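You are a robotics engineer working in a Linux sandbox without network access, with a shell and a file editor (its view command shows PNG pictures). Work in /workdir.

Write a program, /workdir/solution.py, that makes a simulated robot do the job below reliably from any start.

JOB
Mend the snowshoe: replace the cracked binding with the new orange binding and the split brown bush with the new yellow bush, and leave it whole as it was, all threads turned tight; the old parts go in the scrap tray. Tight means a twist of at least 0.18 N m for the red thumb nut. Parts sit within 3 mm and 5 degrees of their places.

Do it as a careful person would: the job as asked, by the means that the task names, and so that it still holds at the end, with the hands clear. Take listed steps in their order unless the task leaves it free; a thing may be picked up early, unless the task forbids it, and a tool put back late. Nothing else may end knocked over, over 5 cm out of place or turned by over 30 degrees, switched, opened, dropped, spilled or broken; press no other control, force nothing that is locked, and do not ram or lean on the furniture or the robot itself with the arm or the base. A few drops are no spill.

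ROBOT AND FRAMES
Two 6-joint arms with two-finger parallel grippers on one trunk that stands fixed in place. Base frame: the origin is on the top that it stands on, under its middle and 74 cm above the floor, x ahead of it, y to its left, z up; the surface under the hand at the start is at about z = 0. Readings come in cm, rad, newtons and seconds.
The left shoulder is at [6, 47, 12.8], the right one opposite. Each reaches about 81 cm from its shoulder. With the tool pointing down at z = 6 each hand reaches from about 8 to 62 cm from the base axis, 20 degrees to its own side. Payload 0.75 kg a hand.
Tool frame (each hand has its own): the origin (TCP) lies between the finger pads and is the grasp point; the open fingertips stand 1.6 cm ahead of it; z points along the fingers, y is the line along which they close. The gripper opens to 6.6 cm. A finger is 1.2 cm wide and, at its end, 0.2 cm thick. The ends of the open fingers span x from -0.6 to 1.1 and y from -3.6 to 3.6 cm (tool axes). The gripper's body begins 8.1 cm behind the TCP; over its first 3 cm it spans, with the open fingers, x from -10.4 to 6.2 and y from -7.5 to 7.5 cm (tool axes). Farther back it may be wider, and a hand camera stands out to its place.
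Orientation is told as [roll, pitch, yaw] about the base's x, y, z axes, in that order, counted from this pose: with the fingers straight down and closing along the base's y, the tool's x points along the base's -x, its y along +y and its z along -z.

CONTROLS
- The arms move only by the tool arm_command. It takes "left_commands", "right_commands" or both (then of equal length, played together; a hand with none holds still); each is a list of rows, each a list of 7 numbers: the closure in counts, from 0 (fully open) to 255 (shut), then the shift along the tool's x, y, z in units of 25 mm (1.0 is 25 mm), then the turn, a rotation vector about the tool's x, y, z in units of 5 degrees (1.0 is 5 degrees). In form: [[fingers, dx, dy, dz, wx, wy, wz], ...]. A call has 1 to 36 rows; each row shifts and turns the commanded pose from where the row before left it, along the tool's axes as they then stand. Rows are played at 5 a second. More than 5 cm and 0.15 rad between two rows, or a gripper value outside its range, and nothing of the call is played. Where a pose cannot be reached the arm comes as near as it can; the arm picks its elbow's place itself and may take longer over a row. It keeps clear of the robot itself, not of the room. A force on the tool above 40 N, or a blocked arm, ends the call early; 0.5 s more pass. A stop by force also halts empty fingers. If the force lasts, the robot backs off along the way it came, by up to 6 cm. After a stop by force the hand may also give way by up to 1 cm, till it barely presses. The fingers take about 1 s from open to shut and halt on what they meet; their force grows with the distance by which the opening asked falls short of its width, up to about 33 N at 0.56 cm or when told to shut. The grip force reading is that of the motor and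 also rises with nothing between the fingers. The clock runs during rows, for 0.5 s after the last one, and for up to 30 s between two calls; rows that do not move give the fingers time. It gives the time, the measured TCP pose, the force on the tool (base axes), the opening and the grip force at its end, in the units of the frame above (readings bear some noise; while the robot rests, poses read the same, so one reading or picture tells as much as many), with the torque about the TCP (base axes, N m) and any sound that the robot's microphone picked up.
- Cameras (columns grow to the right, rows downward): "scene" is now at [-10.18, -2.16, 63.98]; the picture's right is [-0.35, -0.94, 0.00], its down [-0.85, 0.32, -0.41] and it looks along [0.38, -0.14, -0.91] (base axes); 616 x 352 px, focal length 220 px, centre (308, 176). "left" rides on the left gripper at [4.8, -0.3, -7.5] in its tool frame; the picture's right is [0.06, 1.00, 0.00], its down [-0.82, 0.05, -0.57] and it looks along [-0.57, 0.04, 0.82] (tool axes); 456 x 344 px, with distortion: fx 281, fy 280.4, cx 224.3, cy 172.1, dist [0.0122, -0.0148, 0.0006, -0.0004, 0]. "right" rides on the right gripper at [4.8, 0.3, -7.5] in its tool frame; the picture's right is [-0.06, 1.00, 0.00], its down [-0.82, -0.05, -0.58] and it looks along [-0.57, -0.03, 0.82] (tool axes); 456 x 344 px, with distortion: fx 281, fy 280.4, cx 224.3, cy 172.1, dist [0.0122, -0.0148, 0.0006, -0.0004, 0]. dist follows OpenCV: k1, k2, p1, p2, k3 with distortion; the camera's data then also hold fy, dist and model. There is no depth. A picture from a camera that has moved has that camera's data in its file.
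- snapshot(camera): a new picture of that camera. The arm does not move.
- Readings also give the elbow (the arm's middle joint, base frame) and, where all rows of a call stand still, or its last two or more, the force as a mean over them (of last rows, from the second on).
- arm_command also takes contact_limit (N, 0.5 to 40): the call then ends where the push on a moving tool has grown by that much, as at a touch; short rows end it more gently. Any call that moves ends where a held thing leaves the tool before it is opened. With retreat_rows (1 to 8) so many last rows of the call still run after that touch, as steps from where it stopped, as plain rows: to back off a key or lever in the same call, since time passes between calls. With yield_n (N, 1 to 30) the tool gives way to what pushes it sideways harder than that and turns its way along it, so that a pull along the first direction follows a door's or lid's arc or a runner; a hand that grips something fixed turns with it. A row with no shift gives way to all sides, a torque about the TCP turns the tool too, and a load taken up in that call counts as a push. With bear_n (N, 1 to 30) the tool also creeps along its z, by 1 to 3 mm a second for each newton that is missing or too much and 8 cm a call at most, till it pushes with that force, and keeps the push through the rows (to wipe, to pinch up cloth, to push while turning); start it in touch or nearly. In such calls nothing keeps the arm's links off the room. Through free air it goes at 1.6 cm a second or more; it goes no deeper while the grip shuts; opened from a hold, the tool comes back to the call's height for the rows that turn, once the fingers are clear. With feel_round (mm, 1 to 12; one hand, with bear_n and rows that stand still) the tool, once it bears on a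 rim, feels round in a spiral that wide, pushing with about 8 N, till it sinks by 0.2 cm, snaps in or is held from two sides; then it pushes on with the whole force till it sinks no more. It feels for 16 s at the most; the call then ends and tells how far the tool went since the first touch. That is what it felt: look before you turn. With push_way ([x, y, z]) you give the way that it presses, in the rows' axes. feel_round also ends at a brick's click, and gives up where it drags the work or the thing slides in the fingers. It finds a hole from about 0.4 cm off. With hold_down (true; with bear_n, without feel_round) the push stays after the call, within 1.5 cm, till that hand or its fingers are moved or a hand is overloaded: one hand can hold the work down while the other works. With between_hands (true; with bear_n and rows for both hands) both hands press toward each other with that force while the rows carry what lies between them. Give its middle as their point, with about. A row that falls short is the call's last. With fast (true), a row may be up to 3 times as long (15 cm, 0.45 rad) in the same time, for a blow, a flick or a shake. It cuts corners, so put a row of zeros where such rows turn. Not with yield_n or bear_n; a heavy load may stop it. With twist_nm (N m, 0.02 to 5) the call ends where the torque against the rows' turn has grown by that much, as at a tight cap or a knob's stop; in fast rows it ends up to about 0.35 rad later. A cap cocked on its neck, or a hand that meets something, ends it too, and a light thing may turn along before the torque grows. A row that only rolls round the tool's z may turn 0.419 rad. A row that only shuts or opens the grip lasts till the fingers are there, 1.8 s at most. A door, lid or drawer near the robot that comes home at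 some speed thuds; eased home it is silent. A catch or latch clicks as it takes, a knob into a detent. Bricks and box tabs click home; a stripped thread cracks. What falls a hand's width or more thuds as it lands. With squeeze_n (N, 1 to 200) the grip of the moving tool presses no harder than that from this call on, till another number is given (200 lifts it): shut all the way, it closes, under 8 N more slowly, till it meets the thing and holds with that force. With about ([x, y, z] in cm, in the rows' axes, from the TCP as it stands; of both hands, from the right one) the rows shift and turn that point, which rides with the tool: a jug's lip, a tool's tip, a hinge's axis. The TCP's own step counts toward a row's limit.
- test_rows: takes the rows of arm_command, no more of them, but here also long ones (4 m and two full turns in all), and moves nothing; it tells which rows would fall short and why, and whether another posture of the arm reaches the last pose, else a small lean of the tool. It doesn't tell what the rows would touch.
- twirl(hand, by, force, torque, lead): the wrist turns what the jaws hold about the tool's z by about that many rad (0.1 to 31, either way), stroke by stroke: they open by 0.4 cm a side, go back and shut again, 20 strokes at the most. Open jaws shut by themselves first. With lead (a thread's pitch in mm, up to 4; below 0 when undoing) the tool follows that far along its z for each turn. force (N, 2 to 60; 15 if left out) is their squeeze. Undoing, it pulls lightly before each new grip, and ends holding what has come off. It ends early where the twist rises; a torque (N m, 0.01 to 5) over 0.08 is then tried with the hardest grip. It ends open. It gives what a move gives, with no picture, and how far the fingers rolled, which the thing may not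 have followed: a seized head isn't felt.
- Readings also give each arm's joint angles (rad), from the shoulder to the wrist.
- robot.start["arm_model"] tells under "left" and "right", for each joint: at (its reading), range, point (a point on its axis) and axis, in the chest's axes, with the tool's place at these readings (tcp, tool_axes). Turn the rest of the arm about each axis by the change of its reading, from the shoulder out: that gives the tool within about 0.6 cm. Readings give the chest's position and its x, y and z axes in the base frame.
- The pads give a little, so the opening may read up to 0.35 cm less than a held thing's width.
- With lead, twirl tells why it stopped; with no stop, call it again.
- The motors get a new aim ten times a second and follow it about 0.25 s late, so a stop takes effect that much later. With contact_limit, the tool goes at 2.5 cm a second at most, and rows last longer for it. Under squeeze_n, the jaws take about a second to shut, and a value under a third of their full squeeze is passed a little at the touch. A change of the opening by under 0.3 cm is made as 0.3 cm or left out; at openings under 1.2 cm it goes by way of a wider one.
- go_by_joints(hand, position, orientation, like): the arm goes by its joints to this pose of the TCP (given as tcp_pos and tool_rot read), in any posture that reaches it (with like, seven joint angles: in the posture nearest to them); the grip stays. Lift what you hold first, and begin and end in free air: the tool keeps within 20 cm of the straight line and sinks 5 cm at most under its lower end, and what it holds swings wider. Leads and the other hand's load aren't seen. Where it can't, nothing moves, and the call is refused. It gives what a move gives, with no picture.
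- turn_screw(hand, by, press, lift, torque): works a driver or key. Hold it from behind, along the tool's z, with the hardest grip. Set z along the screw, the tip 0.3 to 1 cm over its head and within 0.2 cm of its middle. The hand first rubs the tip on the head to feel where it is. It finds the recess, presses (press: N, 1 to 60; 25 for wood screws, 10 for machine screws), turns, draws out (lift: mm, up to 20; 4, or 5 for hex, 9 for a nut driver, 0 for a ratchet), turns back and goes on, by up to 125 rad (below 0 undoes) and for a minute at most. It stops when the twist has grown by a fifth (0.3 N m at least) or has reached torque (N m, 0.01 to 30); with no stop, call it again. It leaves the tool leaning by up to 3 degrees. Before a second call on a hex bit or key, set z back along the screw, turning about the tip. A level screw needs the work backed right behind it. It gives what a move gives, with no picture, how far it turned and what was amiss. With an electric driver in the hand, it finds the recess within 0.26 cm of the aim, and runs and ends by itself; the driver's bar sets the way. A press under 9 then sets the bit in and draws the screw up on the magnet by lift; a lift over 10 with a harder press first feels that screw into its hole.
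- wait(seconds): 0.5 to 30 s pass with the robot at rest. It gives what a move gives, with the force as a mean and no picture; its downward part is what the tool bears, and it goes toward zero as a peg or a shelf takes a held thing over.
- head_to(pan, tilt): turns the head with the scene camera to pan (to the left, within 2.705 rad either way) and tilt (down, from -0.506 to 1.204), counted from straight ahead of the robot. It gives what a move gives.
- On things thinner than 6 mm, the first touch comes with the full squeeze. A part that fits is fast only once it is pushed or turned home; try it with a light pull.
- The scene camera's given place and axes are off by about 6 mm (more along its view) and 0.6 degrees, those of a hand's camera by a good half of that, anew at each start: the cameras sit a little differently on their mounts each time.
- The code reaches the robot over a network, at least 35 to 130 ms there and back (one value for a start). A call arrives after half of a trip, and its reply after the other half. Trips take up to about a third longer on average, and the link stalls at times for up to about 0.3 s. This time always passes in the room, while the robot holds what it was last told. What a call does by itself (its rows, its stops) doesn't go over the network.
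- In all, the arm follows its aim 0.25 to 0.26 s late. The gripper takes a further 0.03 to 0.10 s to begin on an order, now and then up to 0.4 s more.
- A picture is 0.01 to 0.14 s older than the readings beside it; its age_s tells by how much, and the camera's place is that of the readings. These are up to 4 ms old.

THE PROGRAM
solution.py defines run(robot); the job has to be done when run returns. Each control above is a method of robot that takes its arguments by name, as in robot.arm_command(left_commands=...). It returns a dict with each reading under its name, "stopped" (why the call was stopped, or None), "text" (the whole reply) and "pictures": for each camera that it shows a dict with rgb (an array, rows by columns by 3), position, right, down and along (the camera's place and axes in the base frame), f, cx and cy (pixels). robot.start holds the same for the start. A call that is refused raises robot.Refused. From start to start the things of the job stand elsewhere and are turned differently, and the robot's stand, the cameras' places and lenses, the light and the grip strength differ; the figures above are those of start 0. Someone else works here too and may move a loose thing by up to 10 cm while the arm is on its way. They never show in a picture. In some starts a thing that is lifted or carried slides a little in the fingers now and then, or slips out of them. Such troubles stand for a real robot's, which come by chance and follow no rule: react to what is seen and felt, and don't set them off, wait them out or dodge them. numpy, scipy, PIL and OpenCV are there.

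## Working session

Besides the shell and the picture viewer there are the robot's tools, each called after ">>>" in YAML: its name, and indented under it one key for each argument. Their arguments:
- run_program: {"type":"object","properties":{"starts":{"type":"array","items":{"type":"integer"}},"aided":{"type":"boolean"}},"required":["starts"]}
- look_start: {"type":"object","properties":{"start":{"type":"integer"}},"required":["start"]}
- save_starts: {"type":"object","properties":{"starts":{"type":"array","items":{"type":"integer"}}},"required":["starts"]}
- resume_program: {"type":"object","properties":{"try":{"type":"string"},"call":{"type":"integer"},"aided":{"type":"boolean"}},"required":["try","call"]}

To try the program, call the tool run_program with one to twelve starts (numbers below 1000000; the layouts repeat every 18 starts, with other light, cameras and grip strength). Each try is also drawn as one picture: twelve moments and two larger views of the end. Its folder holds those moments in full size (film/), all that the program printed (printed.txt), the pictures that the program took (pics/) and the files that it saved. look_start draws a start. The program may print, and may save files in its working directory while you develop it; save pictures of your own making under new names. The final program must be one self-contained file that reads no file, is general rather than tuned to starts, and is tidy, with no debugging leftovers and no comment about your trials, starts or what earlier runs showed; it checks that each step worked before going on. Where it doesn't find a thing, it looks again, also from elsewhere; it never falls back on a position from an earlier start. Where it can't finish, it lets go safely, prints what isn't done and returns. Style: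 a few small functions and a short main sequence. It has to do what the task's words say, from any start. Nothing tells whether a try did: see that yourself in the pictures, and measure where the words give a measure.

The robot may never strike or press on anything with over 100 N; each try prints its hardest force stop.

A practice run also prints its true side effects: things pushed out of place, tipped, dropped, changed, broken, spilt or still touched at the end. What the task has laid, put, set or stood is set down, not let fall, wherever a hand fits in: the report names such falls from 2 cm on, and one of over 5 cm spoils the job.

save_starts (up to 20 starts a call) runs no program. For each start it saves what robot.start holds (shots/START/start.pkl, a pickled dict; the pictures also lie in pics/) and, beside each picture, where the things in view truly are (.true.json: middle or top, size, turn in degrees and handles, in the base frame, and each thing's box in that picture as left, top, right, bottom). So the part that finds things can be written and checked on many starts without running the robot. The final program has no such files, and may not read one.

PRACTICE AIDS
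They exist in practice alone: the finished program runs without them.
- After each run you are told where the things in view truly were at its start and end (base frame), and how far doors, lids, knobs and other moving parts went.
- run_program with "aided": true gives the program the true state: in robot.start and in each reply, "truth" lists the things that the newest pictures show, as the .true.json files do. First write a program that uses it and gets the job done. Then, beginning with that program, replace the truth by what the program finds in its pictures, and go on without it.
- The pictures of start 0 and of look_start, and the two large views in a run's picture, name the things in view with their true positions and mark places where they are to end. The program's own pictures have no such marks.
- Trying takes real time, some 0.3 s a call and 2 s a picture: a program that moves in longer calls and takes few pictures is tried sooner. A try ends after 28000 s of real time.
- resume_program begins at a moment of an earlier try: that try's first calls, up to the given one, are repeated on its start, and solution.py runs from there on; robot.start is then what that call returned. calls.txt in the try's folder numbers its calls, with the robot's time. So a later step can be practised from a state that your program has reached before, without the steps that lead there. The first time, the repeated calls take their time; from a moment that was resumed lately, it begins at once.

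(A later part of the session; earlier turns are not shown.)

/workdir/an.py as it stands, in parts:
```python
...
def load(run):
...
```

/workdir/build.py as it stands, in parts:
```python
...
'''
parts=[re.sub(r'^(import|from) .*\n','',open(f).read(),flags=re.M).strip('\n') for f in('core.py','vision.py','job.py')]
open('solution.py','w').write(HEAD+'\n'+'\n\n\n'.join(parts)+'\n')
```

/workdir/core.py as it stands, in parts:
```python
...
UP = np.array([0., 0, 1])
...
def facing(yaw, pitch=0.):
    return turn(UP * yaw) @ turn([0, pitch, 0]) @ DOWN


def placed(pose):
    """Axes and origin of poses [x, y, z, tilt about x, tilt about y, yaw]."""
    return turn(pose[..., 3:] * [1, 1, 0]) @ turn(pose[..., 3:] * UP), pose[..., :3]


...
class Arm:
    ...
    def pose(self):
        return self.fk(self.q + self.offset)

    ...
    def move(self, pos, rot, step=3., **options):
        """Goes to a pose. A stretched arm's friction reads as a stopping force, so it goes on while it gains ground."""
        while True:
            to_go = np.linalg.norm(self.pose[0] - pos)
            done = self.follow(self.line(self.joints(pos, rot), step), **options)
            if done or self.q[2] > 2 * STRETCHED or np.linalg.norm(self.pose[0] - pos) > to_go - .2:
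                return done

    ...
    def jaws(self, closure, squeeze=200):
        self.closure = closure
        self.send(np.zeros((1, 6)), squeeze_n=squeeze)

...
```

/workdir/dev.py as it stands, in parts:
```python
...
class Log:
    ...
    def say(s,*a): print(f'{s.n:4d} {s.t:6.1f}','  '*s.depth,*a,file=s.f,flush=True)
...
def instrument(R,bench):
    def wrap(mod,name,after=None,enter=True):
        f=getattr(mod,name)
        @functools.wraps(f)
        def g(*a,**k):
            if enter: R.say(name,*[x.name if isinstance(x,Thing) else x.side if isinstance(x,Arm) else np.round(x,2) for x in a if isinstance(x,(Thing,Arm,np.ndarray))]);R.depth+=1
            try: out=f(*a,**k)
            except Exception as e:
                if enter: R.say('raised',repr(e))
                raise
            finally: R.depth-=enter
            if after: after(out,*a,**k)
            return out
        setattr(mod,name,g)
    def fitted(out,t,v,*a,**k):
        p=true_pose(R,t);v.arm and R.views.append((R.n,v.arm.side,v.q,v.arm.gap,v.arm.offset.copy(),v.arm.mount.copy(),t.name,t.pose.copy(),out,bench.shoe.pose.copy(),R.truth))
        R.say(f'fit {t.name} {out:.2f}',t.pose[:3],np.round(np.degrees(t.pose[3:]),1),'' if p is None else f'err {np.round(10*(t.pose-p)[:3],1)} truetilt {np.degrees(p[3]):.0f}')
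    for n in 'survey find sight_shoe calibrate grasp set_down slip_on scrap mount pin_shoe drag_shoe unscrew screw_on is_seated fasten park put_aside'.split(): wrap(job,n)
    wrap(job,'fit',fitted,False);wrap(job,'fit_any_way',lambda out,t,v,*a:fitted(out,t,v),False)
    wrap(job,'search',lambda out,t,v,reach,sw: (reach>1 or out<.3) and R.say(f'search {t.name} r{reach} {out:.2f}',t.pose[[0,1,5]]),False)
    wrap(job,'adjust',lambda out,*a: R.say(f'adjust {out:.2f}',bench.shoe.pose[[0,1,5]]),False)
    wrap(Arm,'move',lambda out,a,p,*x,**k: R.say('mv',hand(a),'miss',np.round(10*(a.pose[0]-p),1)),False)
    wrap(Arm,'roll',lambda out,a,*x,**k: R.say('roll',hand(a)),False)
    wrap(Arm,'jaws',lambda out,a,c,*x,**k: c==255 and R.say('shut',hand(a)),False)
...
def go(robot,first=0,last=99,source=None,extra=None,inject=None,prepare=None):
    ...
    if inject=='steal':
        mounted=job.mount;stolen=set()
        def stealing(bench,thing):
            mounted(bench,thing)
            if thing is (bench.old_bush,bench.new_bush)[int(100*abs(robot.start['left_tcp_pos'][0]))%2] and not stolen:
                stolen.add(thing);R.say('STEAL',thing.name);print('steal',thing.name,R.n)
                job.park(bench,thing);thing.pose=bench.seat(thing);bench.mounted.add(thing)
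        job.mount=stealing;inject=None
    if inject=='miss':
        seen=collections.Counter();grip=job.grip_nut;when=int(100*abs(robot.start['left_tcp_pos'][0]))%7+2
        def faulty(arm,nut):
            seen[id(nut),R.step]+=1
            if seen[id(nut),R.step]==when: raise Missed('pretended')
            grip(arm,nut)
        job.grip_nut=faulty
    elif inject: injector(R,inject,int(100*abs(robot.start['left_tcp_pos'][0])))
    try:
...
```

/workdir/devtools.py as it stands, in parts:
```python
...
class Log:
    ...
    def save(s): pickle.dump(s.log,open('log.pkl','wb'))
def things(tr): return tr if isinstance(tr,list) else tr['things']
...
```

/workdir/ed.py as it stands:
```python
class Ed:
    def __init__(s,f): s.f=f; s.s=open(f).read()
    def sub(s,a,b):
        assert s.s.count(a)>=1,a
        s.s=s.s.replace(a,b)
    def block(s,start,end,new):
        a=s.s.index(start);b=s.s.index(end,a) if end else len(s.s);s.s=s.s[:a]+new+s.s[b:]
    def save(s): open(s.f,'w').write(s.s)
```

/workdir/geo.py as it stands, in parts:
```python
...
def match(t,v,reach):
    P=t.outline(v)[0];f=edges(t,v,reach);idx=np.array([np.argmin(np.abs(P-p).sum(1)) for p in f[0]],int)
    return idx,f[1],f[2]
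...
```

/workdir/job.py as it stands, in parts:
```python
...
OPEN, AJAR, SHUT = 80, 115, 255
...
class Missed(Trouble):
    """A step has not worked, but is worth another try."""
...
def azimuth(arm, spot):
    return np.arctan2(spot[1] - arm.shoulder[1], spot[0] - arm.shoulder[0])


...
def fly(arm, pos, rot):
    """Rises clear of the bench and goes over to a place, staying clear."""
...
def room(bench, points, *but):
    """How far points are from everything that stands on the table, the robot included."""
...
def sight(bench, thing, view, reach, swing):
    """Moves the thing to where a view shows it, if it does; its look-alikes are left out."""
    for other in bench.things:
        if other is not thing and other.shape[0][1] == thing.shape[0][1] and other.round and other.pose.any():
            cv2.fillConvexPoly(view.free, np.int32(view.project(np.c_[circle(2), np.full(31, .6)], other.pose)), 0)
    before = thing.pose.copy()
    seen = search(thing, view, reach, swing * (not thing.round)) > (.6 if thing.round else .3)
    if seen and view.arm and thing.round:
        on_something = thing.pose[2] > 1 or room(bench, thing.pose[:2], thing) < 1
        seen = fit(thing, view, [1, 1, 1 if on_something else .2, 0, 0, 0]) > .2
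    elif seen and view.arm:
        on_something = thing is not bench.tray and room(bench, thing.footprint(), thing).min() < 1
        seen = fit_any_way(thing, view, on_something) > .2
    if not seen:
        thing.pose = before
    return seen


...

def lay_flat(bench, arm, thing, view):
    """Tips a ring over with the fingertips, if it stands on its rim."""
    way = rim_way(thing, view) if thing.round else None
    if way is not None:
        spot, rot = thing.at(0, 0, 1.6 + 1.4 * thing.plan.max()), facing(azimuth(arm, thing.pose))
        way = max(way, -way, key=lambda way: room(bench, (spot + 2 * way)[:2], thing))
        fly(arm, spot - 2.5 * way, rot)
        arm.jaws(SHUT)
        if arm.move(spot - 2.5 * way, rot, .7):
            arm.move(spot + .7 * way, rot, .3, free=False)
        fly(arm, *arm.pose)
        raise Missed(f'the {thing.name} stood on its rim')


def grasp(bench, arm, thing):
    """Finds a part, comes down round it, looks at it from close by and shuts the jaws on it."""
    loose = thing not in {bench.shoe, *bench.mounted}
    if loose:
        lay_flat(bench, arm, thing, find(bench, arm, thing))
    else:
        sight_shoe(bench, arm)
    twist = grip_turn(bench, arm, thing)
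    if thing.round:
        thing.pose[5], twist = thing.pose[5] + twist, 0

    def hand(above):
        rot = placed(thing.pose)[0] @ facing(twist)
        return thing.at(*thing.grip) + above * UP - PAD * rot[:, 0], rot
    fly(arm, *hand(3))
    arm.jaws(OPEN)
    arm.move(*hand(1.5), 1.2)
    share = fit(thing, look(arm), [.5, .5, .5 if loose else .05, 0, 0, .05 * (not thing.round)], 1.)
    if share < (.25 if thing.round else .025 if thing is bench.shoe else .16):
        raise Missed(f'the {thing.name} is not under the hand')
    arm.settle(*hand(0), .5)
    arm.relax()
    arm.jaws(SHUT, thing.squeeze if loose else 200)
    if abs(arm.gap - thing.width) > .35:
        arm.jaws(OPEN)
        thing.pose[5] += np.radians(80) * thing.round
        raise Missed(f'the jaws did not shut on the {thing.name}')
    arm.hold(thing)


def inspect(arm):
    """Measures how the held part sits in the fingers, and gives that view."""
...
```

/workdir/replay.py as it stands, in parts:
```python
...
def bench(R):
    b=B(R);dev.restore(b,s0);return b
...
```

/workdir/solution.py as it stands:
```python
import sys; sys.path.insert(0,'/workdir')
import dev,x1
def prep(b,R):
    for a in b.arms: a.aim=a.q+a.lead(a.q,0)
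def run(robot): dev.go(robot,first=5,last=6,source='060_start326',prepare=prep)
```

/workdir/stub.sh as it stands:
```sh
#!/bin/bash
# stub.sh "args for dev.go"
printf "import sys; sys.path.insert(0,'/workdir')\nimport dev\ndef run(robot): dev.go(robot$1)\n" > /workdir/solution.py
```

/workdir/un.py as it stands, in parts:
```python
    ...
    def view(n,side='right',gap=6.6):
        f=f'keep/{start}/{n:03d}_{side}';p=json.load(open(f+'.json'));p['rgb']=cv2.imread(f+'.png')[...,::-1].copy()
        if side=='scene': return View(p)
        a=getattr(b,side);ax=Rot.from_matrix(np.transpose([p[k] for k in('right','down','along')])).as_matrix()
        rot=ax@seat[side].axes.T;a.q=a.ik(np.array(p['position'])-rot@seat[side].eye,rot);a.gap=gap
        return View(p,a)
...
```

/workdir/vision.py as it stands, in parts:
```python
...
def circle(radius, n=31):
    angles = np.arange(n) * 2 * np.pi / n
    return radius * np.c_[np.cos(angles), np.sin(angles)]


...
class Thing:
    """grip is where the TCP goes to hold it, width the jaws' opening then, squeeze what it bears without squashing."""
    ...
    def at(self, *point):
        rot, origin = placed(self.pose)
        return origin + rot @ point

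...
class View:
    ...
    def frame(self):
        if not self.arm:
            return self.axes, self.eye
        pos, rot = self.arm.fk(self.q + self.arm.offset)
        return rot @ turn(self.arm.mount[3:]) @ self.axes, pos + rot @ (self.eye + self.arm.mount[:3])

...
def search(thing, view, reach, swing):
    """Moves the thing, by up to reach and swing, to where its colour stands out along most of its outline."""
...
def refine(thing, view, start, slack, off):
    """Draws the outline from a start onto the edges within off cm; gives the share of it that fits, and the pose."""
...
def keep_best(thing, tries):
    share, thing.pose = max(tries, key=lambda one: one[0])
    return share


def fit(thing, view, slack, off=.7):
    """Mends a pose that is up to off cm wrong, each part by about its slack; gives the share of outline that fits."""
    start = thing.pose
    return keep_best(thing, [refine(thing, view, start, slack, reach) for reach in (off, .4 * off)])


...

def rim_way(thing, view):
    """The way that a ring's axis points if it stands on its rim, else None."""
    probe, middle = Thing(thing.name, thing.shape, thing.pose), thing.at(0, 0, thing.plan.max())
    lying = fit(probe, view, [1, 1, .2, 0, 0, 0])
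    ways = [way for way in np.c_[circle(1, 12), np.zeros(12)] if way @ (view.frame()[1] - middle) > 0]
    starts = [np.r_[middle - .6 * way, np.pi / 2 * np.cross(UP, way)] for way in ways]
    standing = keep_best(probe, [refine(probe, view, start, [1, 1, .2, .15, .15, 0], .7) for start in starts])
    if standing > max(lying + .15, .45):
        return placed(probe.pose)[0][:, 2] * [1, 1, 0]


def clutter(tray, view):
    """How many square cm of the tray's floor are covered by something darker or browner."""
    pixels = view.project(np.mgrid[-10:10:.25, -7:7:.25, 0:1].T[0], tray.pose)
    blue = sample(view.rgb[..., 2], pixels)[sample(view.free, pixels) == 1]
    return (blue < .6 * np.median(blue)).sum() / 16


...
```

```bash
cd /workdir && python3 - <<'E'
from ed import Ed
v=Ed('vision.py')
v.block('def rim_way(','def clutter(','''def on_rim(thing, view):
    """The middle and the axis of a ring if it stands on its rim, else None."""
    probe, middle = Thing(thing.name, thing.shape, thing.pose), thing.at(0, 0, thing.plan.max())
    lying = fit(probe, view, [1, 1, .2, 0, 0, 0])
    ways = [way for way in np.c_[circle(1, 12), np.zeros(12)] if way @ (view.frame()[1] - middle) > 0]
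    starts = [np.r_[middle - .6 * way, np.pi / 2 * np.cross(UP, way)] for way in ways]
    standing = keep_best(probe, [refine(probe, view, start, [1, 1, .2, .15, .15, 0], .7) for start in starts])
    if standing > max(lying + .15, .45):
        return probe.at(0, 0, .6), placed(probe.pose)[0][:, 2] * [1, 1, 0]


''')
v.save()
j=Ed('job.py')
j.sub('''            if thing.round:
                inspect(arm)
''','')
j.block('def lay_flat(','def grasp(','''def lay_flat(bench, arm, thing, view):
    """Tips a ring over with the fingertips, if it stands on its rim."""
    stance = thing.round and on_rim(thing, view)
    if stance:
        middle, axis = stance
        way = max(axis, -axis, key=lambda way: room(bench, (middle + 2 * way)[:2], thing))
        spot, rot = at(middle, max(middle[2], 1.1) + 2.1), facing(azimuth(arm, middle))
        fly(arm, spot - 2.5 * way, rot)
        arm.jaws(SHUT)
        if arm.move(spot - 2.5 * way, rot, .7):
            arm.move(spot + .7 * way, rot, .3, free=False)
        fly(arm, *arm.pose)
        raise Missed(f'the {thing.name} stood on its rim')


''')
j.sub('''        on_something = thing.pose[2] > 1 or room(bench, thing.pose[:2], thing) < 1
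''','''        on_something = room(bench, thing.pose[:2], thing) < 1
        if not on_something:
            ray = thing.pose[:3] - view.frame()[1]
            thing.pose[:3] -= ray * thing.pose[2] / ray[2]
''')
j.save()
E
python3 - <<'E'
import pickle,glob,numpy as np
from devtools import things
for f in sorted(glob.glob('/workdir/runs/0[2-5]*/log.pkl')):
    try: log=pickle.load(open(f,'rb'))[0];n,c,k,r=log[1]
    except Exception: continue
    S={}
    for n,c,k,r in log:
        for x in things(r.get('truth',[])):
            if ('nut' in x['name'] or 'bush' in x['name']) and 'centre' in x and 25<x.get('tilt',0)<155: S.setdefault(x['name'],[]).append((n,x['centre'],x['tilt']))
    for k,v in S.items():
        if len(v)>3: print(f[14:-8],k,len(v),v[0],v[-1])
E
```

```text
037_start226 new yellow bush 8 (378, [31.3, -5.8, 7.0], 26) (385, [22.0, -9.4, 1.0], 26)
037_start230 yellow bush 44 (973, [32.4, -18.2, 1.0], 90) (1016, [39.1, -2.3, 1.0], 90)
044_start222 new yellow bush 735 (822, [19.6, -19.0, 3.7], 31) (1556, [13.6, -17.4, 1.0], 90)
```

>>> resume_program:
  try: "060_start326"
  call: 370
  aided: true

```text
start 326: the program ran to its end; ended at 778 s after 75 calls; force stops 0; side effects: snowshoe is still touched; picture: runs/074_start326/film.png
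truly, at the start (base frame, cm): orange binding middle [26.5, -58.2, 2.7], turned -52.0 degrees; new yellow bush middle [22.4, -24.6, 0.6], turned -171.0 degrees; red thumb nut middle [42.8, -19.5, 4.4], turned -90.0 degrees; red thumb nut middle [31.2, -19.5, 4.4], turned -90.0 degrees; cracked binding middle [37.0, -16.0, 4.7], turned -90.0 degrees; split brown bush middle [31.2, -19.5, 3.1], turned -90.0 degrees; scrap tray top [31.0, 22.2, 0.4], turned -83.0 degrees; scrap tray middle [31.0, 22.2, 1.8], turned -83.0 degrees; blue snowshoe middle [37.0, -14.9, 2.5], turned -90.0 degrees
truly, at the end (base frame, cm): orange binding middle [37.3, -16.5, 4.7], turned -90.0 degrees; yellow bush middle [42.9, -20.0, 3.1], turned -100.0 degrees; new yellow bush middle [31.3, -20.0, 3.1], turned -21.0 degrees; red thumb nut middle [16.4, -26.6, 0.8], turned -180.0 degrees; red thumb nut middle [22.3, -30.8, 0.8], turned -177.0 degrees; cracked binding middle [31.1, 22.3, 3.1], turned -174.0 degrees; split brown bush middle [37.3, 16.9, 1.0], turned -173.0 degrees; scrap tray top [31.0, 22.2, 0.4], turned -83.0 degrees; blue snowshoe middle [37.2, -15.3, 2.5], turned -90.0 degrees; scrap tray middle [31.0, 22.2, 1.8], turned -83.0 degrees; snowshoe leaflet middle [63.5, -15.1, 13.3], turned -95.0 degrees
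Trying again: the new bush stood on its rim.
done 445 777.7 5@370
```

```bash
cd /workdir && cat > aim.py <<'E'
import glob,re,sys,numpy as np,collections
np.set_printoptions(precision=2,suppress=True,linewidth=200)
num=lambda s:np.array(s.split(),float)
G=collections.defaultdict(list)
for pre in sys.argv[1:]:
  for f in sorted(glob.glob(f'runs/{pre}*/log.txt')):
    L=[l for l in open(f) if '!!' not in l];inside=False;shoe=None
    for i,l in enumerate(L):
        m=re.search(r'fit snowshoe (\S+) \[(.*?)\] \[(.*?)\]',l)
        if m and float(m[1])>.07: shoe=num(m[2])[:2],np.radians(num(m[3])[2])
        if 'slip_on' in l: inside=True;k=0
        elif 'sight_shoe' in l or 'raised' in l: inside=False
        m=re.search(r'      fit (new bush|sound bush|nut) (\S+) \[(.*?)\]',l)
        if inside and m and 'mv r' in L[i-1] and 'mv r' in L[i-2]:
            k+=1
            if k==2:
                p=num(m[3]);ax=np.array([np.cos(shoe[1]),np.sin(shoe[1])]);s=np.sign((p[:2]-shoe[0])@ax);seat=shoe[0]+5.8*s*ax
                a,b=[num(re.search(r'miss \[(.*?)\]',L[j])[1]) for j in(i-2,i-1)];tt=re.search(r'truetilt (\d+)',l)
                aft=next((re.search(r'\[(.*?)\]',x)[1] for x in L[i+1:i+6] if re.match(r'\s*\d+\s+\S+ {3,6}fit '+m[1],x) and float(re.search(r'\[(.*?)\]',x)[1].split()[2])<4.5),None)
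                G['nut' if m[1]=='nut' else 'bush'].append(np.r_[a,b,10*(p[:2]-seat),p[2],int(tt[1])%180 if tt else 0,10*(num(aft)[:2]-seat) if aft else [np.nan]*2])
for k,v in G.items():
    v=np.array(v);bad=(v[:,8]>4.42)|((v[:,9]>4)&(v[:,9]<175));print(k,len(v),'bad',bad.sum());print(' mean',np.nanmean(v[~bad],0),'\n sd  ',np.nanstd(v[~bad],0));print(v[bad])
E
python3 aim.py 031 034 037 041 043 045 057
```

```text
bush 136 bad 15
 mean [-0.01  0.02 -0.11 -0.04 -0.07  0.16 -0.41 -0.35  4.07  0.76 -0.31 -0.19] 
 sd   [0.54 0.52 0.73 0.49 0.49 1.4  0.62 0.63 0.08 0.9  0.85 0.81]
[[-0.1   0.1   0.4   1.2  -0.8   3.1   2.14 -0.12  4.61  4.     nan   nan]
 [ 0.3  -0.2  -1.2   1.4  -0.2   0.    0.   -0.49  4.05  7.    0.1  -0.29]
 [-0.1  -0.2  -0.4   1.    0.2   4.4   0.3  -0.9   4.29 11.   -0.9  -1.4 ]
 [ 0.8  -0.2   0.8   1.6   0.    0.2   0.19 -0.52  4.03  5.    0.19 -0.02]
 [-0.6   0.7   0.4  -0.8   0.7   4.7  -0.3   0.9   4.71  1.     nan   nan]
 [-0.4   1.    1.1   0.3  -0.3   3.5   1.2  -1.3   4.57  1.     nan   nan]
 [ 0.7   0.9   0.4   0.2  -0.3  -0.6  -0.3  -0.    4.09  6.   -0.1  -1.5 ]
 [ 0.4  -0.6   1.2  -1.1   0.8   3.1   0.21  0.11  4.18 16.     nan   nan]
 [-0.9  -0.3   0.1  -1.3  -0.3   2.4  -1.89 -0.39  4.2   5.   -1.09 -0.79]
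 [ 0.2   0.6  -0.3   0.3  -1.4   3.2   0.19 -0.91  4.5   2.     nan   nan]
 [ 0.4   1.    0.4  -0.3   1.2   3.    0.1   1.2   4.62  2.     nan   nan]
 [-0.1   0.9   0.1   0.3   2.1   3.7   0.59  3.01  4.66  2.     nan   nan]
 [ 0.5   0.2  -0.4   1.5  -0.5  -0.4   0.59 -0.31  4.14 14.   -0.21  0.59]
 [-0.6  -0.2   0.2  -0.9   1.2   3.8  -1.76  0.12  4.56  7.     nan   nan]
 [-0.2   1.3  -0.   -1.7  -0.3   0.8  -1.59 -0.41  4.48  9.     nan   nan]]
nut 121 bad 12
 mean [-0.06  0.07 -0.23  0.16 -0.04  1.    0.57 -0.03  4.29  0.01  0.36  0.1 ] 
 sd   [0.57 0.55 0.81 0.41 0.4  1.18 0.57 0.44 0.05 0.1  0.79 0.59]
[[-1.    0.3  -0.8  -0.9   0.5   5.    0.03  1.02  4.78  0.     nan   nan]
 [ 0.2   0.5   0.2  -0.6   1.3   3.9   0.51  2.81  4.64  1.     nan   nan]
 [ 0.2   0.5   1.7  -0.6   1.7   4.3   0.1   1.8   4.69  1.     nan   nan]
 [-0.5   0.2   0.5   1.1   2.2   4.4   2.16  3.08  4.68  0.     nan   nan]
 [-0.   -0.9   1.1  -1.4   0.1   3.9  -0.49  1.89  4.66  0.     nan   nan]
 [ 0.4   1.   -0.2   0.5   0.4   5.3   2.1   1.    4.8   1.     nan   nan]
 [-0.6  -0.3  -1.5  -0.2  -0.1   4.4   1.5   1.2   4.7   0.     nan   nan]
 [ 0.5   0.6   0.3   0.4   0.4   4.4   1.1   2.6   4.68  0.     nan   nan]
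 [ 0.8  -0.5   0.    1.6   0.6   4.2   2.82  2.61  4.71  0.     nan   nan]
 [ 1.5  -0.1   0.4   2.3   0.9   5.    2.89  2.09  4.72  1.     nan   nan]
 [ 0.2   0.1   1.8  -0.5   0.4   3.9   0.3   2.    4.66  1.     nan   nan]
 [-0.1   0.8  -0.5   1.7   1.2   5.1   3.29  2.19  4.75  0.     nan   nan]]
```

```bash
cd /workdir && python3 - <<'E'
from ed import Ed
d=Ed('dev.py')
d.sub("    if inject=='miss':",'''    if inject=='offaim':
        rng=np.random.default_rng(int(100*abs(robot.start['left_tcp_pos'][0])));slip,insp=job.slip_on,job.inspect;tried=collections.Counter();undo=[]
        def slipping(bench,arm,rests):
            t=arm.load;tried[t]+=1;true=bench.seats[t]
            if t.round and tried[t]==1:
                w,r=rng.uniform(0,6.28),rng.uniform(.17,.3);R.say('OFFAIM',t.name,round(w,1),round(r,2))
                bench.seats[t]=tuple(np.add(true,[r*np.cos(w),r*np.sin(w),0]));undo[:]=[lambda:0,lambda:bench.seats.update({t:true})]
            try: return slip(bench,arm,rests)
            finally: bench.seats[t]=true;undo.clear()
        def inspecting(arm):
            if undo: undo.pop(0)()
            return insp(arm)
        job.slip_on,job.inspect=slipping,inspecting;inject=None
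    if inject=='miss':''')
d.sub("    wrap(job,'adjust',","    wrap(job,'lean',lambda out,t,v:R.say(f'lean {np.degrees(out):.1f}',*[x['tilt'] for x in R.truth if 'centre' in x and np.linalg.norm(x['centre']-t.at(0,0,.7))<1.5]),False)\n    wrap(job,'adjust',")
d.save()
E
./stub.sh ",inject='offaim'"
```

```text
(no output)
```

>>> run_program:
  starts: [328,329,330,331,332,333,334,335,336,337,338,339]
  aided: true

```text
start 328: the program ran to its end; ended at 1091 s after 631 calls; force stops 0; side effects: none; picture: runs/075_start328/film.png
truly, at the start (base frame, cm): orange binding middle [37.4, -38.3, 2.7], turned -79.0 degrees; yellow bush middle [37.8, -4.5, 3.1], turned -90.0 degrees; new yellow bush middle [15.1, -24.5, 0.6], turned 57.0 degrees; red thumb nut middle [37.8, -4.5, 4.4], turned -90.0 degrees; red thumb nut middle [26.2, -4.5, 4.4], turned -90.0 degrees; cracked binding middle [32.0, -1.0, 4.7], turned -90.0 degrees; scrap tray top [32.6, 40.2, 0.4], turned -104.0 degrees; blue snowshoe middle [32.0, 0.1, 2.5], turned -90.0 degrees; snowshoe leaflet middle [57.6, 4.2, 13.3], turned -90.0 degrees; scrap tray middle [32.6, 40.2, 1.8], turned -104.0 degrees
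truly, at the end (base frame, cm): orange binding middle [31.9, -1.7, 4.7], turned -91.0 degrees; red thumb nut middle [37.7, -5.3, 4.4], turned 165.0 degrees; red thumb nut middle [26.1, -5.1, 4.4], turned 145.0 degrees; cracked binding middle [33.3, 40.3, 3.1], turned 166.0 degrees; split brown bush middle [36.9, 33.1, 1.0], turned 167.0 degrees; scrap tray top [32.6, 40.2, 0.4], turned -104.0 degrees; scrap tray middle [32.6, 40.2, 1.8], turned -104.0 degrees
Trying again: the sound bush sits askew in the fingers.
done 627 1082.5 0@0 1@39 2@191 3@240 4@264 5@297 6@392 7@623

start 329: the program ran to its end; ended at 1073 s after 624 calls; force stops 0; side effects: none; picture: runs/075_start329/film.png
truly, at the start (base frame, cm): orange binding middle [30.1, -40.8, 2.7], turned 22.0 degrees; yellow bush middle [42.8, -9.5, 3.1], turned -90.0 degrees; new yellow bush middle [20.1, -9.9, 0.6], turned -170.0 degrees; red thumb nut middle [42.8, -9.5, 4.4], turned -90.0 degrees; red thumb nut middle [31.2, -9.5, 4.4], turned -90.0 degrees; cracked binding middle [37.0, -6.0, 4.7], turned -90.0 degrees; split brown bush middle [31.2, -9.5, 3.1], turned -90.0 degrees; scrap tray top [36.1, 32.3, 0.4], turned -82.0 degrees; blue snowshoe middle [37.0, -4.9, 2.5], turned -90.0 degrees; scrap tray middle [36.1, 32.3, 1.8], turned -82.0 degrees; snowshoe leaflet middle [65.7, 5.8, 13.3], turned -93.0 degrees
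truly, at the end (base frame, cm): orange binding middle [37.3, -6.5, 4.7], turned -90.0 degrees; red thumb nut middle [43.1, -10.0, 4.4], turned 163.0 degrees; red thumb nut middle [31.5, -9.9, 4.4], turned 150.0 degrees; cracked binding middle [36.2, 32.4, 3.1], turned -173.0 degrees; split brown bush middle [42.5, 27.2, 1.0], turned -174.0 degrees; scrap tray top [36.1, 32.3, 0.4], turned -82.0 degrees; scrap tray middle [36.1, 32.3, 1.8], turned -82.0 degrees
done 620 1064.7 0@0 1@39 2@193 3@256 4@297 5@330 6@394 7@616

start 330: the program ran to its end; ended at 1389 s after 795 calls; force stops 4, the hardest at 144 N; side effects: snowshoe was pushed out of place; picture: runs/075_start330/film.png
truly, at the start (base frame, cm): orange binding middle [40.2, -52.9, 2.7], turned 40.0 degrees; yellow bush middle [42.8, -19.5, 3.1], turned -90.0 degrees; new yellow bush middle [11.0, -30.5, 0.6], turned -154.0 degrees; red thumb nut middle [42.8, -19.5, 4.4], turned -90.0 degrees; red thumb nut middle [31.2, -19.5, 4.4], turned -90.0 degrees; cracked binding middle [37.0, -16.0, 4.7], turned -90.0 degrees; scrap tray top [33.6, 22.6, 0.4], turned -94.0 degrees; scrap tray middle [33.6, 22.6, 1.8], turned -94.0 degrees; blue snowshoe middle [37.0, -14.9, 2.5], turned -90.0 degrees
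truly, at the end (base frame, cm): orange binding middle [40.1, -22.2, 4.7], turned -84.0 degrees; yellow bush middle [46.2, -25.1, 3.1], turned -92.0 degrees; new yellow bush middle [34.2, -29.6, 1.0], turned -167.0 degrees; red thumb nut middle [46.2, -25.2, 4.4], turned -172.0 degrees; red thumb nut middle [24.9, -32.6, 0.8], turned -76.0 degrees; cracked binding middle [33.5, 22.5, 3.1], turned 176.0 degrees; split brown bush middle [38.8, 16.2, 1.0], turned 176.0 degrees; scrap tray top [33.6, 22.5, 0.4], turned -94.0 degrees; scrap tray middle [33.6, 22.5, 1.8], turned -94.0 degrees; blue snowshoe middle [39.9, -21.2, 2.5], turned -84.0 degrees
Trying again: the cracked binding is not under the hand.
Trying again: the nut is not between the fingers.
Trying again: the new bush has left its seat.
Trying again: the new bush stood on its rim.
Trying again: the new bush stood on its rim.
Trying again: the new bush stood on its rim.
Trying again: the new bush stood on its rim.
Trying again: the new bush stood on its rim.
FAILED 790 1375.3 Trouble(Missed('the new bush stood on its rim')) 0@0 1@41 2@189 3@256 4@311 5@344 6@407

start 331: the program ran to its end; ended at 1229 s after 713 calls; force stops 0; side effects: none; picture: runs/075_start331/film.png
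truly, at the start (base frame, cm): orange binding middle [40.0, -33.0, 2.7], turned 41.0 degrees; yellow bush middle [42.8, 0.5, 3.1], turned -90.0 degrees; new yellow bush middle [14.4, -13.7, 0.6], turned -123.0 degrees; red thumb nut middle [42.8, 0.5, 4.4], turned -90.0 degrees; red thumb nut middle [31.2, 0.5, 4.4], turned -90.0 degrees; cracked binding middle [37.0, 4.0, 4.7], turned -90.0 degrees; split brown bush middle [31.2, 0.5, 3.1], turned -90.0 degrees; scrap tray top [33.2, 39.0, 0.4], turned -89.0 degrees; blue snowshoe middle [37.0, 5.1, 2.5], turned -90.0 degrees; scrap tray middle [33.2, 39.0, 1.8], turned -89.0 degrees; snowshoe leaflet middle [66.9, 2.9, 13.3], turned -94.0 degrees
truly, at the end (base frame, cm): orange binding middle [36.5, 3.7, 4.7], turned -90.0 degrees; yellow bush middle [42.2, 0.1, 3.1], turned -113.0 degrees; new yellow bush middle [30.6, 0.2, 3.1], turned -120.0 degrees; red thumb nut middle [42.3, 0.0, 4.4], turned 158.0 degrees; red thumb nut middle [30.7, 0.1, 4.4], turned 141.0 degrees; cracked binding middle [33.6, 39.0, 3.1], turned -180.0 degrees; split brown bush middle [39.0, 32.9, 1.0], turned 164.0 degrees; scrap tray top [33.2, 39.0, 0.4], turned -89.0 degrees; scrap tray middle [33.2, 39.0, 1.8], turned -89.0 degrees
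Trying again: the orange binding slipped out.
Trying again: the sound bush sits askew in the fingers.
done 709 1224.3 0@0 1@39 2@223 3@269 4@295 5@350 6@443 7@684

start 332: the program ran to its end; ended at 1365 s after 823 calls; force stops 0; side effects: none; picture: runs/075_start332/film.png
truly, at the start (base frame, cm): orange binding middle [28.2, -47.7, 2.7], turned -71.0 degrees; yellow bush middle [37.8, -14.5, 3.1], turned -90.0 degrees; new yellow bush middle [13.8, -14.8, 0.6], turned 54.0 degrees; red thumb nut middle [37.8, -14.5, 4.4], turned -90.0 degrees; red thumb nut middle [26.2, -14.5, 4.4], turned -90.0 degrees; cracked binding middle [32.0, -11.0, 4.7], turned -90.0 degrees; split brown bush middle [26.2, -14.5, 3.1], turned -90.0 degrees; scrap tray top [31.8, 30.1, 0.4], turned -97.0 degrees; blue snowshoe middle [32.0, -9.9, 2.5], turned -90.0 degrees; snowshoe leaflet middle [62.0, -6.9, 13.3], turned -86.0 degrees; scrap tray middle [31.8, 30.1, 1.8], turned -97.0 degrees
truly, at the end (base frame, cm): orange binding middle [31.4, -11.6, 4.7], turned -92.0 degrees; red thumb nut middle [37.1, -15.4, 4.4], turned 154.0 degrees; red thumb nut middle [25.5, -14.9, 4.4], turned 171.0 degrees; cracked binding middle [32.2, 30.1, 3.1], turned 172.0 degrees; split brown bush middle [36.5, 23.1, 1.0], turned 173.0 degrees; scrap tray top [31.8, 30.1, 0.4], turned -97.0 degrees; scrap tray middle [31.8, 30.1, 1.8], turned -97.0 degrees; blue snowshoe middle [31.5, -10.5, 2.5], turned -93.0 degrees
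Trying again: the orange binding is not under the hand.
Trying again: the new bush sits askew in the fingers.
Trying again: the sound bush sits askew in the fingers.
Trying again: the nut does not go over the studs.
done 819 1357.3 0@0 1@41 2@210 3@273 4@315 5@361 6@490 7@815

start 333: the program ran to its end; ended at 1234 s after 676 calls; force stops 0; side effects: none; picture: runs/075_start333/film.png
truly, at the start (base frame, cm): orange binding middle [31.0, -46.6, 2.7], turned 175.0 degrees; yellow bush middle [37.8, -14.5, 3.1], turned -90.0 degrees; new yellow bush middle [17.4, -23.7, 0.6], turned -115.0 degrees; red thumb nut middle [37.8, -14.5, 4.4], turned -90.0 degrees; red thumb nut middle [26.2, -14.5, 4.4], turned -90.0 degrees; cracked binding middle [32.0, -11.0, 4.7], turned -90.0 degrees; scrap tray top [35.1, 28.9, 0.4], turned -88.0 degrees; scrap tray middle [35.1, 28.9, 1.8], turned -88.0 degrees; blue snowshoe middle [32.0, -9.9, 2.5], turned -90.0 degrees
truly, at the end (base frame, cm): orange binding middle [31.9, -11.5, 4.7], turned -91.0 degrees; red thumb nut middle [37.6, -15.2, 4.4], turned 157.0 degrees; red thumb nut middle [26.0, -15.0, 4.4], turned 145.0 degrees; cracked binding middle [35.0, 28.9, 3.1], turned -179.0 degrees; split brown bush middle [40.6, 23.0, 1.0], turned -179.0 degrees; scrap tray top [35.1, 28.9, 0.4], turned -88.0 degrees; scrap tray middle [35.1, 28.9, 1.8], turned -88.0 degrees; blue snowshoe middle [31.9, -10.5, 2.5], turned -91.0 degrees
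Trying again: the new bush sits askew in the fingers.
Trying again: the sound bush sits askew in the fingers.
done 672 1226.2 0@0 1@39 2@192 3@255 4@296 5@331 6@445 7@668

start 334: the program ran to its end; ended at 1285 s after 726 calls; force stops 0; side effects: none; picture: runs/075_start334/film.png
truly, at the start (base frame, cm): orange binding middle [23.2, -31.9, 2.7], turned -169.0 degrees; new yellow bush middle [16.4, -11.8, 0.6], turned -88.0 degrees; red thumb nut middle [42.8, 0.5, 4.4], turned -90.0 degrees; red thumb nut middle [31.2, 0.5, 4.4], turned -90.0 degrees; cracked binding middle [37.0, 4.0, 4.7], turned -90.0 degrees; split brown bush middle [31.2, 0.5, 3.1], turned -90.0 degrees; scrap tray top [35.6, 43.1, 0.4], turned -94.0 degrees; blue snowshoe middle [37.0, 5.1, 2.5], turned -90.0 degrees; scrap tray middle [35.6, 43.1, 1.8], turned -94.0 degrees; snowshoe leaflet middle [65.7, 0.4, 13.3], turned -100.0 degrees
truly, at the end (base frame, cm): orange binding middle [36.5, 3.7, 4.7], turned -91.0 degrees; yellow bush middle [42.3, 0.1, 3.1], turned -114.0 degrees; new yellow bush middle [30.7, 0.3, 3.1], turned -51.0 degrees; red thumb nut middle [42.3, 0.1, 4.4], turned 154.0 degrees; red thumb nut middle [30.7, 0.3, 4.4], turned 145.0 degrees; cracked binding middle [37.1, 43.0, 3.1], turned 176.0 degrees; split brown bush middle [40.9, 36.8, 1.0], turned 176.0 degrees; scrap tray top [35.6, 43.1, 0.4], turned -94.0 degrees; scrap tray middle [35.6, 43.1, 1.8], turned -94.0 degrees
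Trying again: the sound bush sits askew in the fingers.
Trying again: the sound bush sits askew in the fingers.
done 722 1279.7 0@0 1@39 2@215 3@282 4@306 5@339 6@468 7@697

start 335: the program ran to its end; ended at 1103 s after 632 calls; force stops 0; side effects: none; picture: runs/075_start335/film.png
truly, at the start (base frame, cm): orange binding middle [52.1, -43.8, 2.7], turned 5.0 degrees; yellow bush middle [42.8, -14.5, 3.1], turned -90.0 degrees; new yellow bush middle [21.3, -20.2, 0.6], turned 171.0 degrees; red thumb nut middle [42.8, -14.5, 4.4], turned -90.0 degrees; red thumb nut middle [31.2, -14.5, 4.4], turned -90.0 degrees; cracked binding middle [37.0, -11.0, 4.7], turned -90.0 degrees; split brown bush middle [31.2, -14.5, 3.1], turned -90.0 degrees; scrap tray top [37.4, 26.4, 0.4], turned -87.0 degrees; blue snowshoe middle [37.0, -9.9, 2.5], turned -90.0 degrees; scrap tray middle [37.4, 26.4, 1.8], turned -87.0 degrees; snowshoe leaflet middle [66.3, -4.8, 13.3], turned -87.0 degrees
truly, at the end (base frame, cm): orange binding middle [37.5, -11.5, 4.7], turned -90.0 degrees; red thumb nut middle [43.3, -14.9, 4.4], turned 162.0 degrees; red thumb nut middle [31.7, -14.9, 4.4], turned 161.0 degrees; cracked binding middle [37.5, 26.3, 3.1], turned -177.0 degrees; split brown bush middle [43.2, 20.7, 1.0], turned -177.0 degrees; scrap tray top [37.4, 26.4, 0.4], turned -87.0 degrees; scrap tray middle [37.4, 26.4, 1.8], turned -87.0 degrees; blue snowshoe middle [37.4, -10.3, 2.5], turned -90.0 degrees
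done 628 1095.3 0@0 1@39 2@195 3@258 4@300 5@334 6@397 7@624

start 336: the program ran to its end; ended at 1212 s after 672 calls; force stops 0; side effects: none; picture: runs/075_start336/film.png
truly, at the start (base frame, cm): orange binding middle [57.1, -48.0, 2.7], turned 61.0 degrees; yellow bush middle [42.8, -14.5, 3.1], turned -90.0 degrees; new yellow bush middle [23.5, -12.6, 0.6], turned 52.0 degrees; red thumb nut middle [42.8, -14.5, 4.4], turned -90.0 degrees; red thumb nut middle [31.2, -14.5, 4.4], turned -90.0 degrees; cracked binding middle [37.0, -11.0, 4.7], turned -90.0 degrees; split brown bush middle [31.2, -14.5, 3.1], turned -90.0 degrees; scrap tray top [34.5, 27.8, 0.4], turned -87.0 degrees; blue snowshoe middle [37.0, -9.9, 2.5], turned -90.0 degrees; scrap tray middle [34.5, 27.8, 1.8], turned -87.0 degrees; snowshoe leaflet middle [68.0, 1.9, 13.3], turned -91.0 degrees
truly, at the end (base frame, cm): orange binding middle [37.6, -11.3, 4.7], turned -90.0 degrees; red thumb nut middle [43.4, -14.9, 4.4], turned 155.0 degrees; red thumb nut middle [31.8, -15.0, 4.4], turned 156.0 degrees; cracked binding middle [34.2, 27.8, 3.1], turned -177.0 degrees; split brown bush middle [40.3, 22.0, 1.0], turned 176.0 degrees; scrap tray top [34.5, 27.8, 0.4], turned -87.0 degrees; scrap tray middle [34.5, 27.8, 1.8], turned -87.0 degrees; blue snowshoe middle [37.5, -10.3, 2.5], turned -90.0 degrees
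Trying again: the new bush sits askew in the fingers.
done 668 1204.4 0@0 1@39 2@195 3@259 4@302 5@336 6@431 7@664

start 337: the program ran to its end; ended at 1147 s after 665 calls; force stops 0; side effects: none; picture: runs/075_start337/film.png
truly, at the start (base frame, cm): orange binding middle [54.0, -44.9, 2.7], turned 4.0 degrees; new yellow bush middle [18.3, -35.0, 0.6], turned 121.0 degrees; red thumb nut middle [42.8, -14.5, 4.4], turned -90.0 degrees; red thumb nut middle [31.2, -14.5, 4.4], turned -90.0 degrees; cracked binding middle [37.0, -11.0, 4.7], turned -90.0 degrees; scrap tray top [42.2, 29.0, 0.4], turned -71.0 degrees; scrap tray middle [42.2, 29.0, 1.8], turned -71.0 degrees; blue snowshoe middle [37.0, -9.9, 2.5], turned -90.0 degrees; snowshoe leaflet middle [68.7, -10.3, 13.3], turned -88.0 degrees
truly, at the end (base frame, cm): orange binding middle [37.6, -11.4, 4.7], turned -90.0 degrees; red thumb nut middle [43.4, -15.0, 4.4], turned 161.0 degrees; red thumb nut middle [31.8, -15.0, 4.4], turned 157.0 degrees; cracked binding middle [42.3, 28.9, 3.1], turned -161.0 degrees; split brown bush middle [49.5, 25.0, 1.0], turned -161.0 degrees; scrap tray top [42.2, 29.0, 0.4], turned -71.0 degrees; scrap tray middle [42.2, 29.0, 1.8], turned -71.0 degrees; blue snowshoe middle [37.6, -10.4, 2.5], turned -90.0 degrees
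Trying again: the sound bush sits askew in the fingers.
done 661 1139.6 0@0 1@39 2@190 3@253 4@295 5@329 6@423 7@657

start 338: the program ran to its end; ended at 1191 s after 689 calls; force stops 0; side effects: none; picture: runs/075_start338/film.png
truly, at the start (base frame, cm): orange binding middle [25.6, -32.2, 2.7], turned -5.0 degrees; new yellow bush middle [19.4, -2.8, 0.6], turned 76.0 degrees; red thumb nut middle [42.8, 0.5, 4.4], turned -90.0 degrees; red thumb nut middle [31.2, 0.5, 4.4], turned -90.0 degrees; cracked binding middle [37.0, 4.0, 4.7], turned -90.0 degrees; split brown bush middle [31.2, 0.5, 3.1], turned -90.0 degrees; scrap tray top [39.3, 44.1, 0.4], turned -102.0 degrees; blue snowshoe middle [37.0, 5.1, 2.5], turned -90.0 degrees; snowshoe leaflet middle [62.4, 6.0, 13.3], turned -92.0 degrees; scrap tray middle [39.3, 44.1, 1.8], turned -102.0 degrees
truly, at the end (base frame, cm): orange binding middle [36.9, 4.0, 4.7], turned -90.0 degrees; yellow bush middle [42.7, 0.6, 3.1], turned -113.0 degrees; new yellow bush middle [31.2, 0.5, 3.1], turned 78.0 degrees; red thumb nut middle [42.7, 0.5, 4.4], turned 157.0 degrees; red thumb nut middle [31.1, 0.5, 4.4], turned 136.0 degrees; cracked binding middle [39.6, 44.2, 3.1], turned 168.0 degrees; split brown bush middle [43.4, 37.0, 1.0], turned 168.0 degrees; scrap tray top [39.3, 44.1, 0.4], turned -102.0 degrees; scrap tray middle [39.3, 44.1, 1.8], turned -102.0 degrees
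Trying again: the sound bush sits askew in the fingers.
done 685 1186.6 0@0 1@39 2@212 3@276 4@301 5@334 6@434 7@661

start 339: the program ran to its end; ended at 1162 s after 656 calls; force stops 0; side effects: none; picture: runs/075_start339/film.png
truly, at the start (base frame, cm): orange binding middle [35.1, -42.3, 2.7], turned 159.0 degrees; yellow bush middle [42.8, -9.5, 3.1], turned -90.0 degrees; new yellow bush middle [14.5, -18.9, 0.6], turned -56.0 degrees; red thumb nut middle [42.8, -9.5, 4.4], turned -90.0 degrees; red thumb nut middle [31.2, -9.5, 4.4], turned -90.0 degrees; cracked binding middle [37.0, -6.0, 4.7], turned -90.0 degrees; split brown bush middle [31.2, -9.5, 3.1], turned -90.0 degrees; scrap tray top [31.6, 29.8, 0.4], turned -90.0 degrees; blue snowshoe middle [37.0, -4.9, 2.5], turned -90.0 degrees; scrap tray middle [31.6, 29.8, 1.8], turned -90.0 degrees; snowshoe leaflet middle [60.9, -10.6, 13.3], turned -90.0 degrees
truly, at the end (base frame, cm): orange binding middle [37.5, -6.5, 4.7], turned -91.0 degrees; red thumb nut middle [43.3, -9.9, 4.4], turned 179.0 degrees; red thumb nut middle [31.7, -9.9, 4.4], turned 144.0 degrees; cracked binding middle [31.5, 29.8, 3.1], turned 180.0 degrees; split brown bush middle [37.0, 23.7, 1.0], turned -180.0 degrees; scrap tray top [31.6, 29.8, 0.4], turned -90.0 degrees; scrap tray middle [31.6, 29.8, 1.8], turned -90.0 degrees
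Trying again: the jaws did not shut on the sound bush.
Trying again: the jaws did not shut on the sound bush.
done 652 1153.9 0@0 1@39 2@189 3@278 4@320 5@353 6@424 7@648
```

```bash
cd /workdir; cat > nb.py <<'E'
"""history of the bushes' yaw against the shoe once seated"""
import glob,pickle,sys,numpy as np
from devtools import things
for pre in sys.argv[1:]:
  for f in sorted(glob.glob(f'runs/{pre}*/log.pkl')):
    log=pickle.load(open(f,'rb'))[0]
    for name in('new yellow bush','yellow bush'):
        seq=[];on=False
        for n,c,k,r in log:
            tr=things(r.get('truth') or []);s=[t for t in tr if t['name']=='orange binding' and abs(t['centre'][2]-4.7)<.1];b=[t for t in tr if t['name']==name]
            if s and b and 'time_s' in r and (on or abs(b[0]['centre'][2]-3.1)<.15 and np.linalg.norm(np.subtract(b[0]['centre'],s[0]['centre'])[:2])<8):
                on=True;x=int(b[0]['yaw']-s[0]['yaw']+180)%360-180
                if not seq or abs(seq[-1][0]-x)>1: seq.append([x,n,r['time_s'],r['time_s']])
                seq[-1][3]=r['time_s']
        print(f[5:-8],name[:3],' '.join(f'{x}({(x+10)%20-10})@{n}:{b-a:.0f}s' for x,n,a,b in seq[:7]))
E
python3 nb.py 075; grep -n "!!\|raised\|screw_on\|=====" runs/075_start330/log.txt | cut -c1-200 | sed -n 8,40p
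```

```text
075_start328 new 154(-6)@324:494s
075_start328 yel -14(6)@384:393s
075_start329 new -76(4)@357:418s
075_start329 yel -7(-7)@386:373s
075_start330 new -42(-2)@364:397s -69(-9)@615:0s -71(9)@616:44s -94(6)@646:41s -92(8)@673:62s -90(-10)@706:93s -81(-1)@766:0s
075_start330 yel -8(-8)@399:654s
075_start331 new -31(9)@377:534s
075_start331 yel -23(-3)@435:437s
075_start332 new 158(-2)@410:632s
075_start332 yel -23(-3)@482:299s -25(-5)@685:216s
075_start333 new -23(-3)@379:514s
075_start333 yel -23(-3)@437:412s
075_start334 new 1(1)@365:57s 41(1)@401:30s 50(-10)@419:31s 40(0)@438:475s
075_start334 yel -23(-3)@460:438s
075_start335 new -101(-1)@355:62s -108(-8)@402:375s
075_start335 yel -9(-9)@389:12s -16(4)@402:375s
075_start336 new 158(-2)@386:404s 155(-5)@637:56s
075_start336 yel -7(-7)@423:414s
075_start337 new 165(5)@357:491s
075_start337 yel -13(7)@415:392s
075_start338 new 164(4)@355:42s 175(-5)@385:47s 169(9)@414:440s
075_start338 yel -22(-2)@426:418s
075_start339 new 32(-8)@381:372s 13(-7)@617:69s
075_start339 yel -10(-10)@416:170s -12(8)@521:223s
434: 407  744.3  ===== 6 fit_and_tighten_nuts
441: 409  745.9    screw_on nut
535: 513  915.7      !! stopped in row 16 (right hand): the torque grew by the amount asked; the commanded pose is now the measured one
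550: 525  931.0    screw_on nut
632: 615 1080.6      !! stopped in row 1 (left hand): the force on the tool passed its limit at 144 N (the readings are from after the stop); the commanded pose is now the measured one
635: 617 1084.5      raised Missed('the nut is not between the fingers')
702: 692 1217.0          !! stopped in row 10 (right hand): the force on the tool passed its limit at 44 N (the readings are from after the stop); the commanded pose is now the measured one
724: 708 1243.9        raised Missed('the new bush stood on its rim')
754: 731 1281.6        raised Missed('the new bush stood on its rim')
784: 754 1317.9        raised Missed('the new bush stood on its rim')
804: 768 1340.8        raised Missed('the new bush stood on its rim')
817: 777 1354.5        !! stopped in row 12 (right hand): the force on the tool passed its limit at 58 N (the readings are from after the stop); the commanded pose is now the measured one
821: 779 1358.0        raised Missed('the new bush stood on its rim')
834: 788 1371.9        !! stopped in row 12 (right hand): the force on the tool passed its limit at 55 N (the readings are from after the stop); the commanded pose is now the measured one
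838: 790 1375.3        raised Missed('the new bush stood on its rim')
839: 790 1375.3      raised Trouble(Missed('the new bush stood on its rim'))
840: 790 1375.3    raised Trouble(Missed('the new bush stood on its rim'))
```

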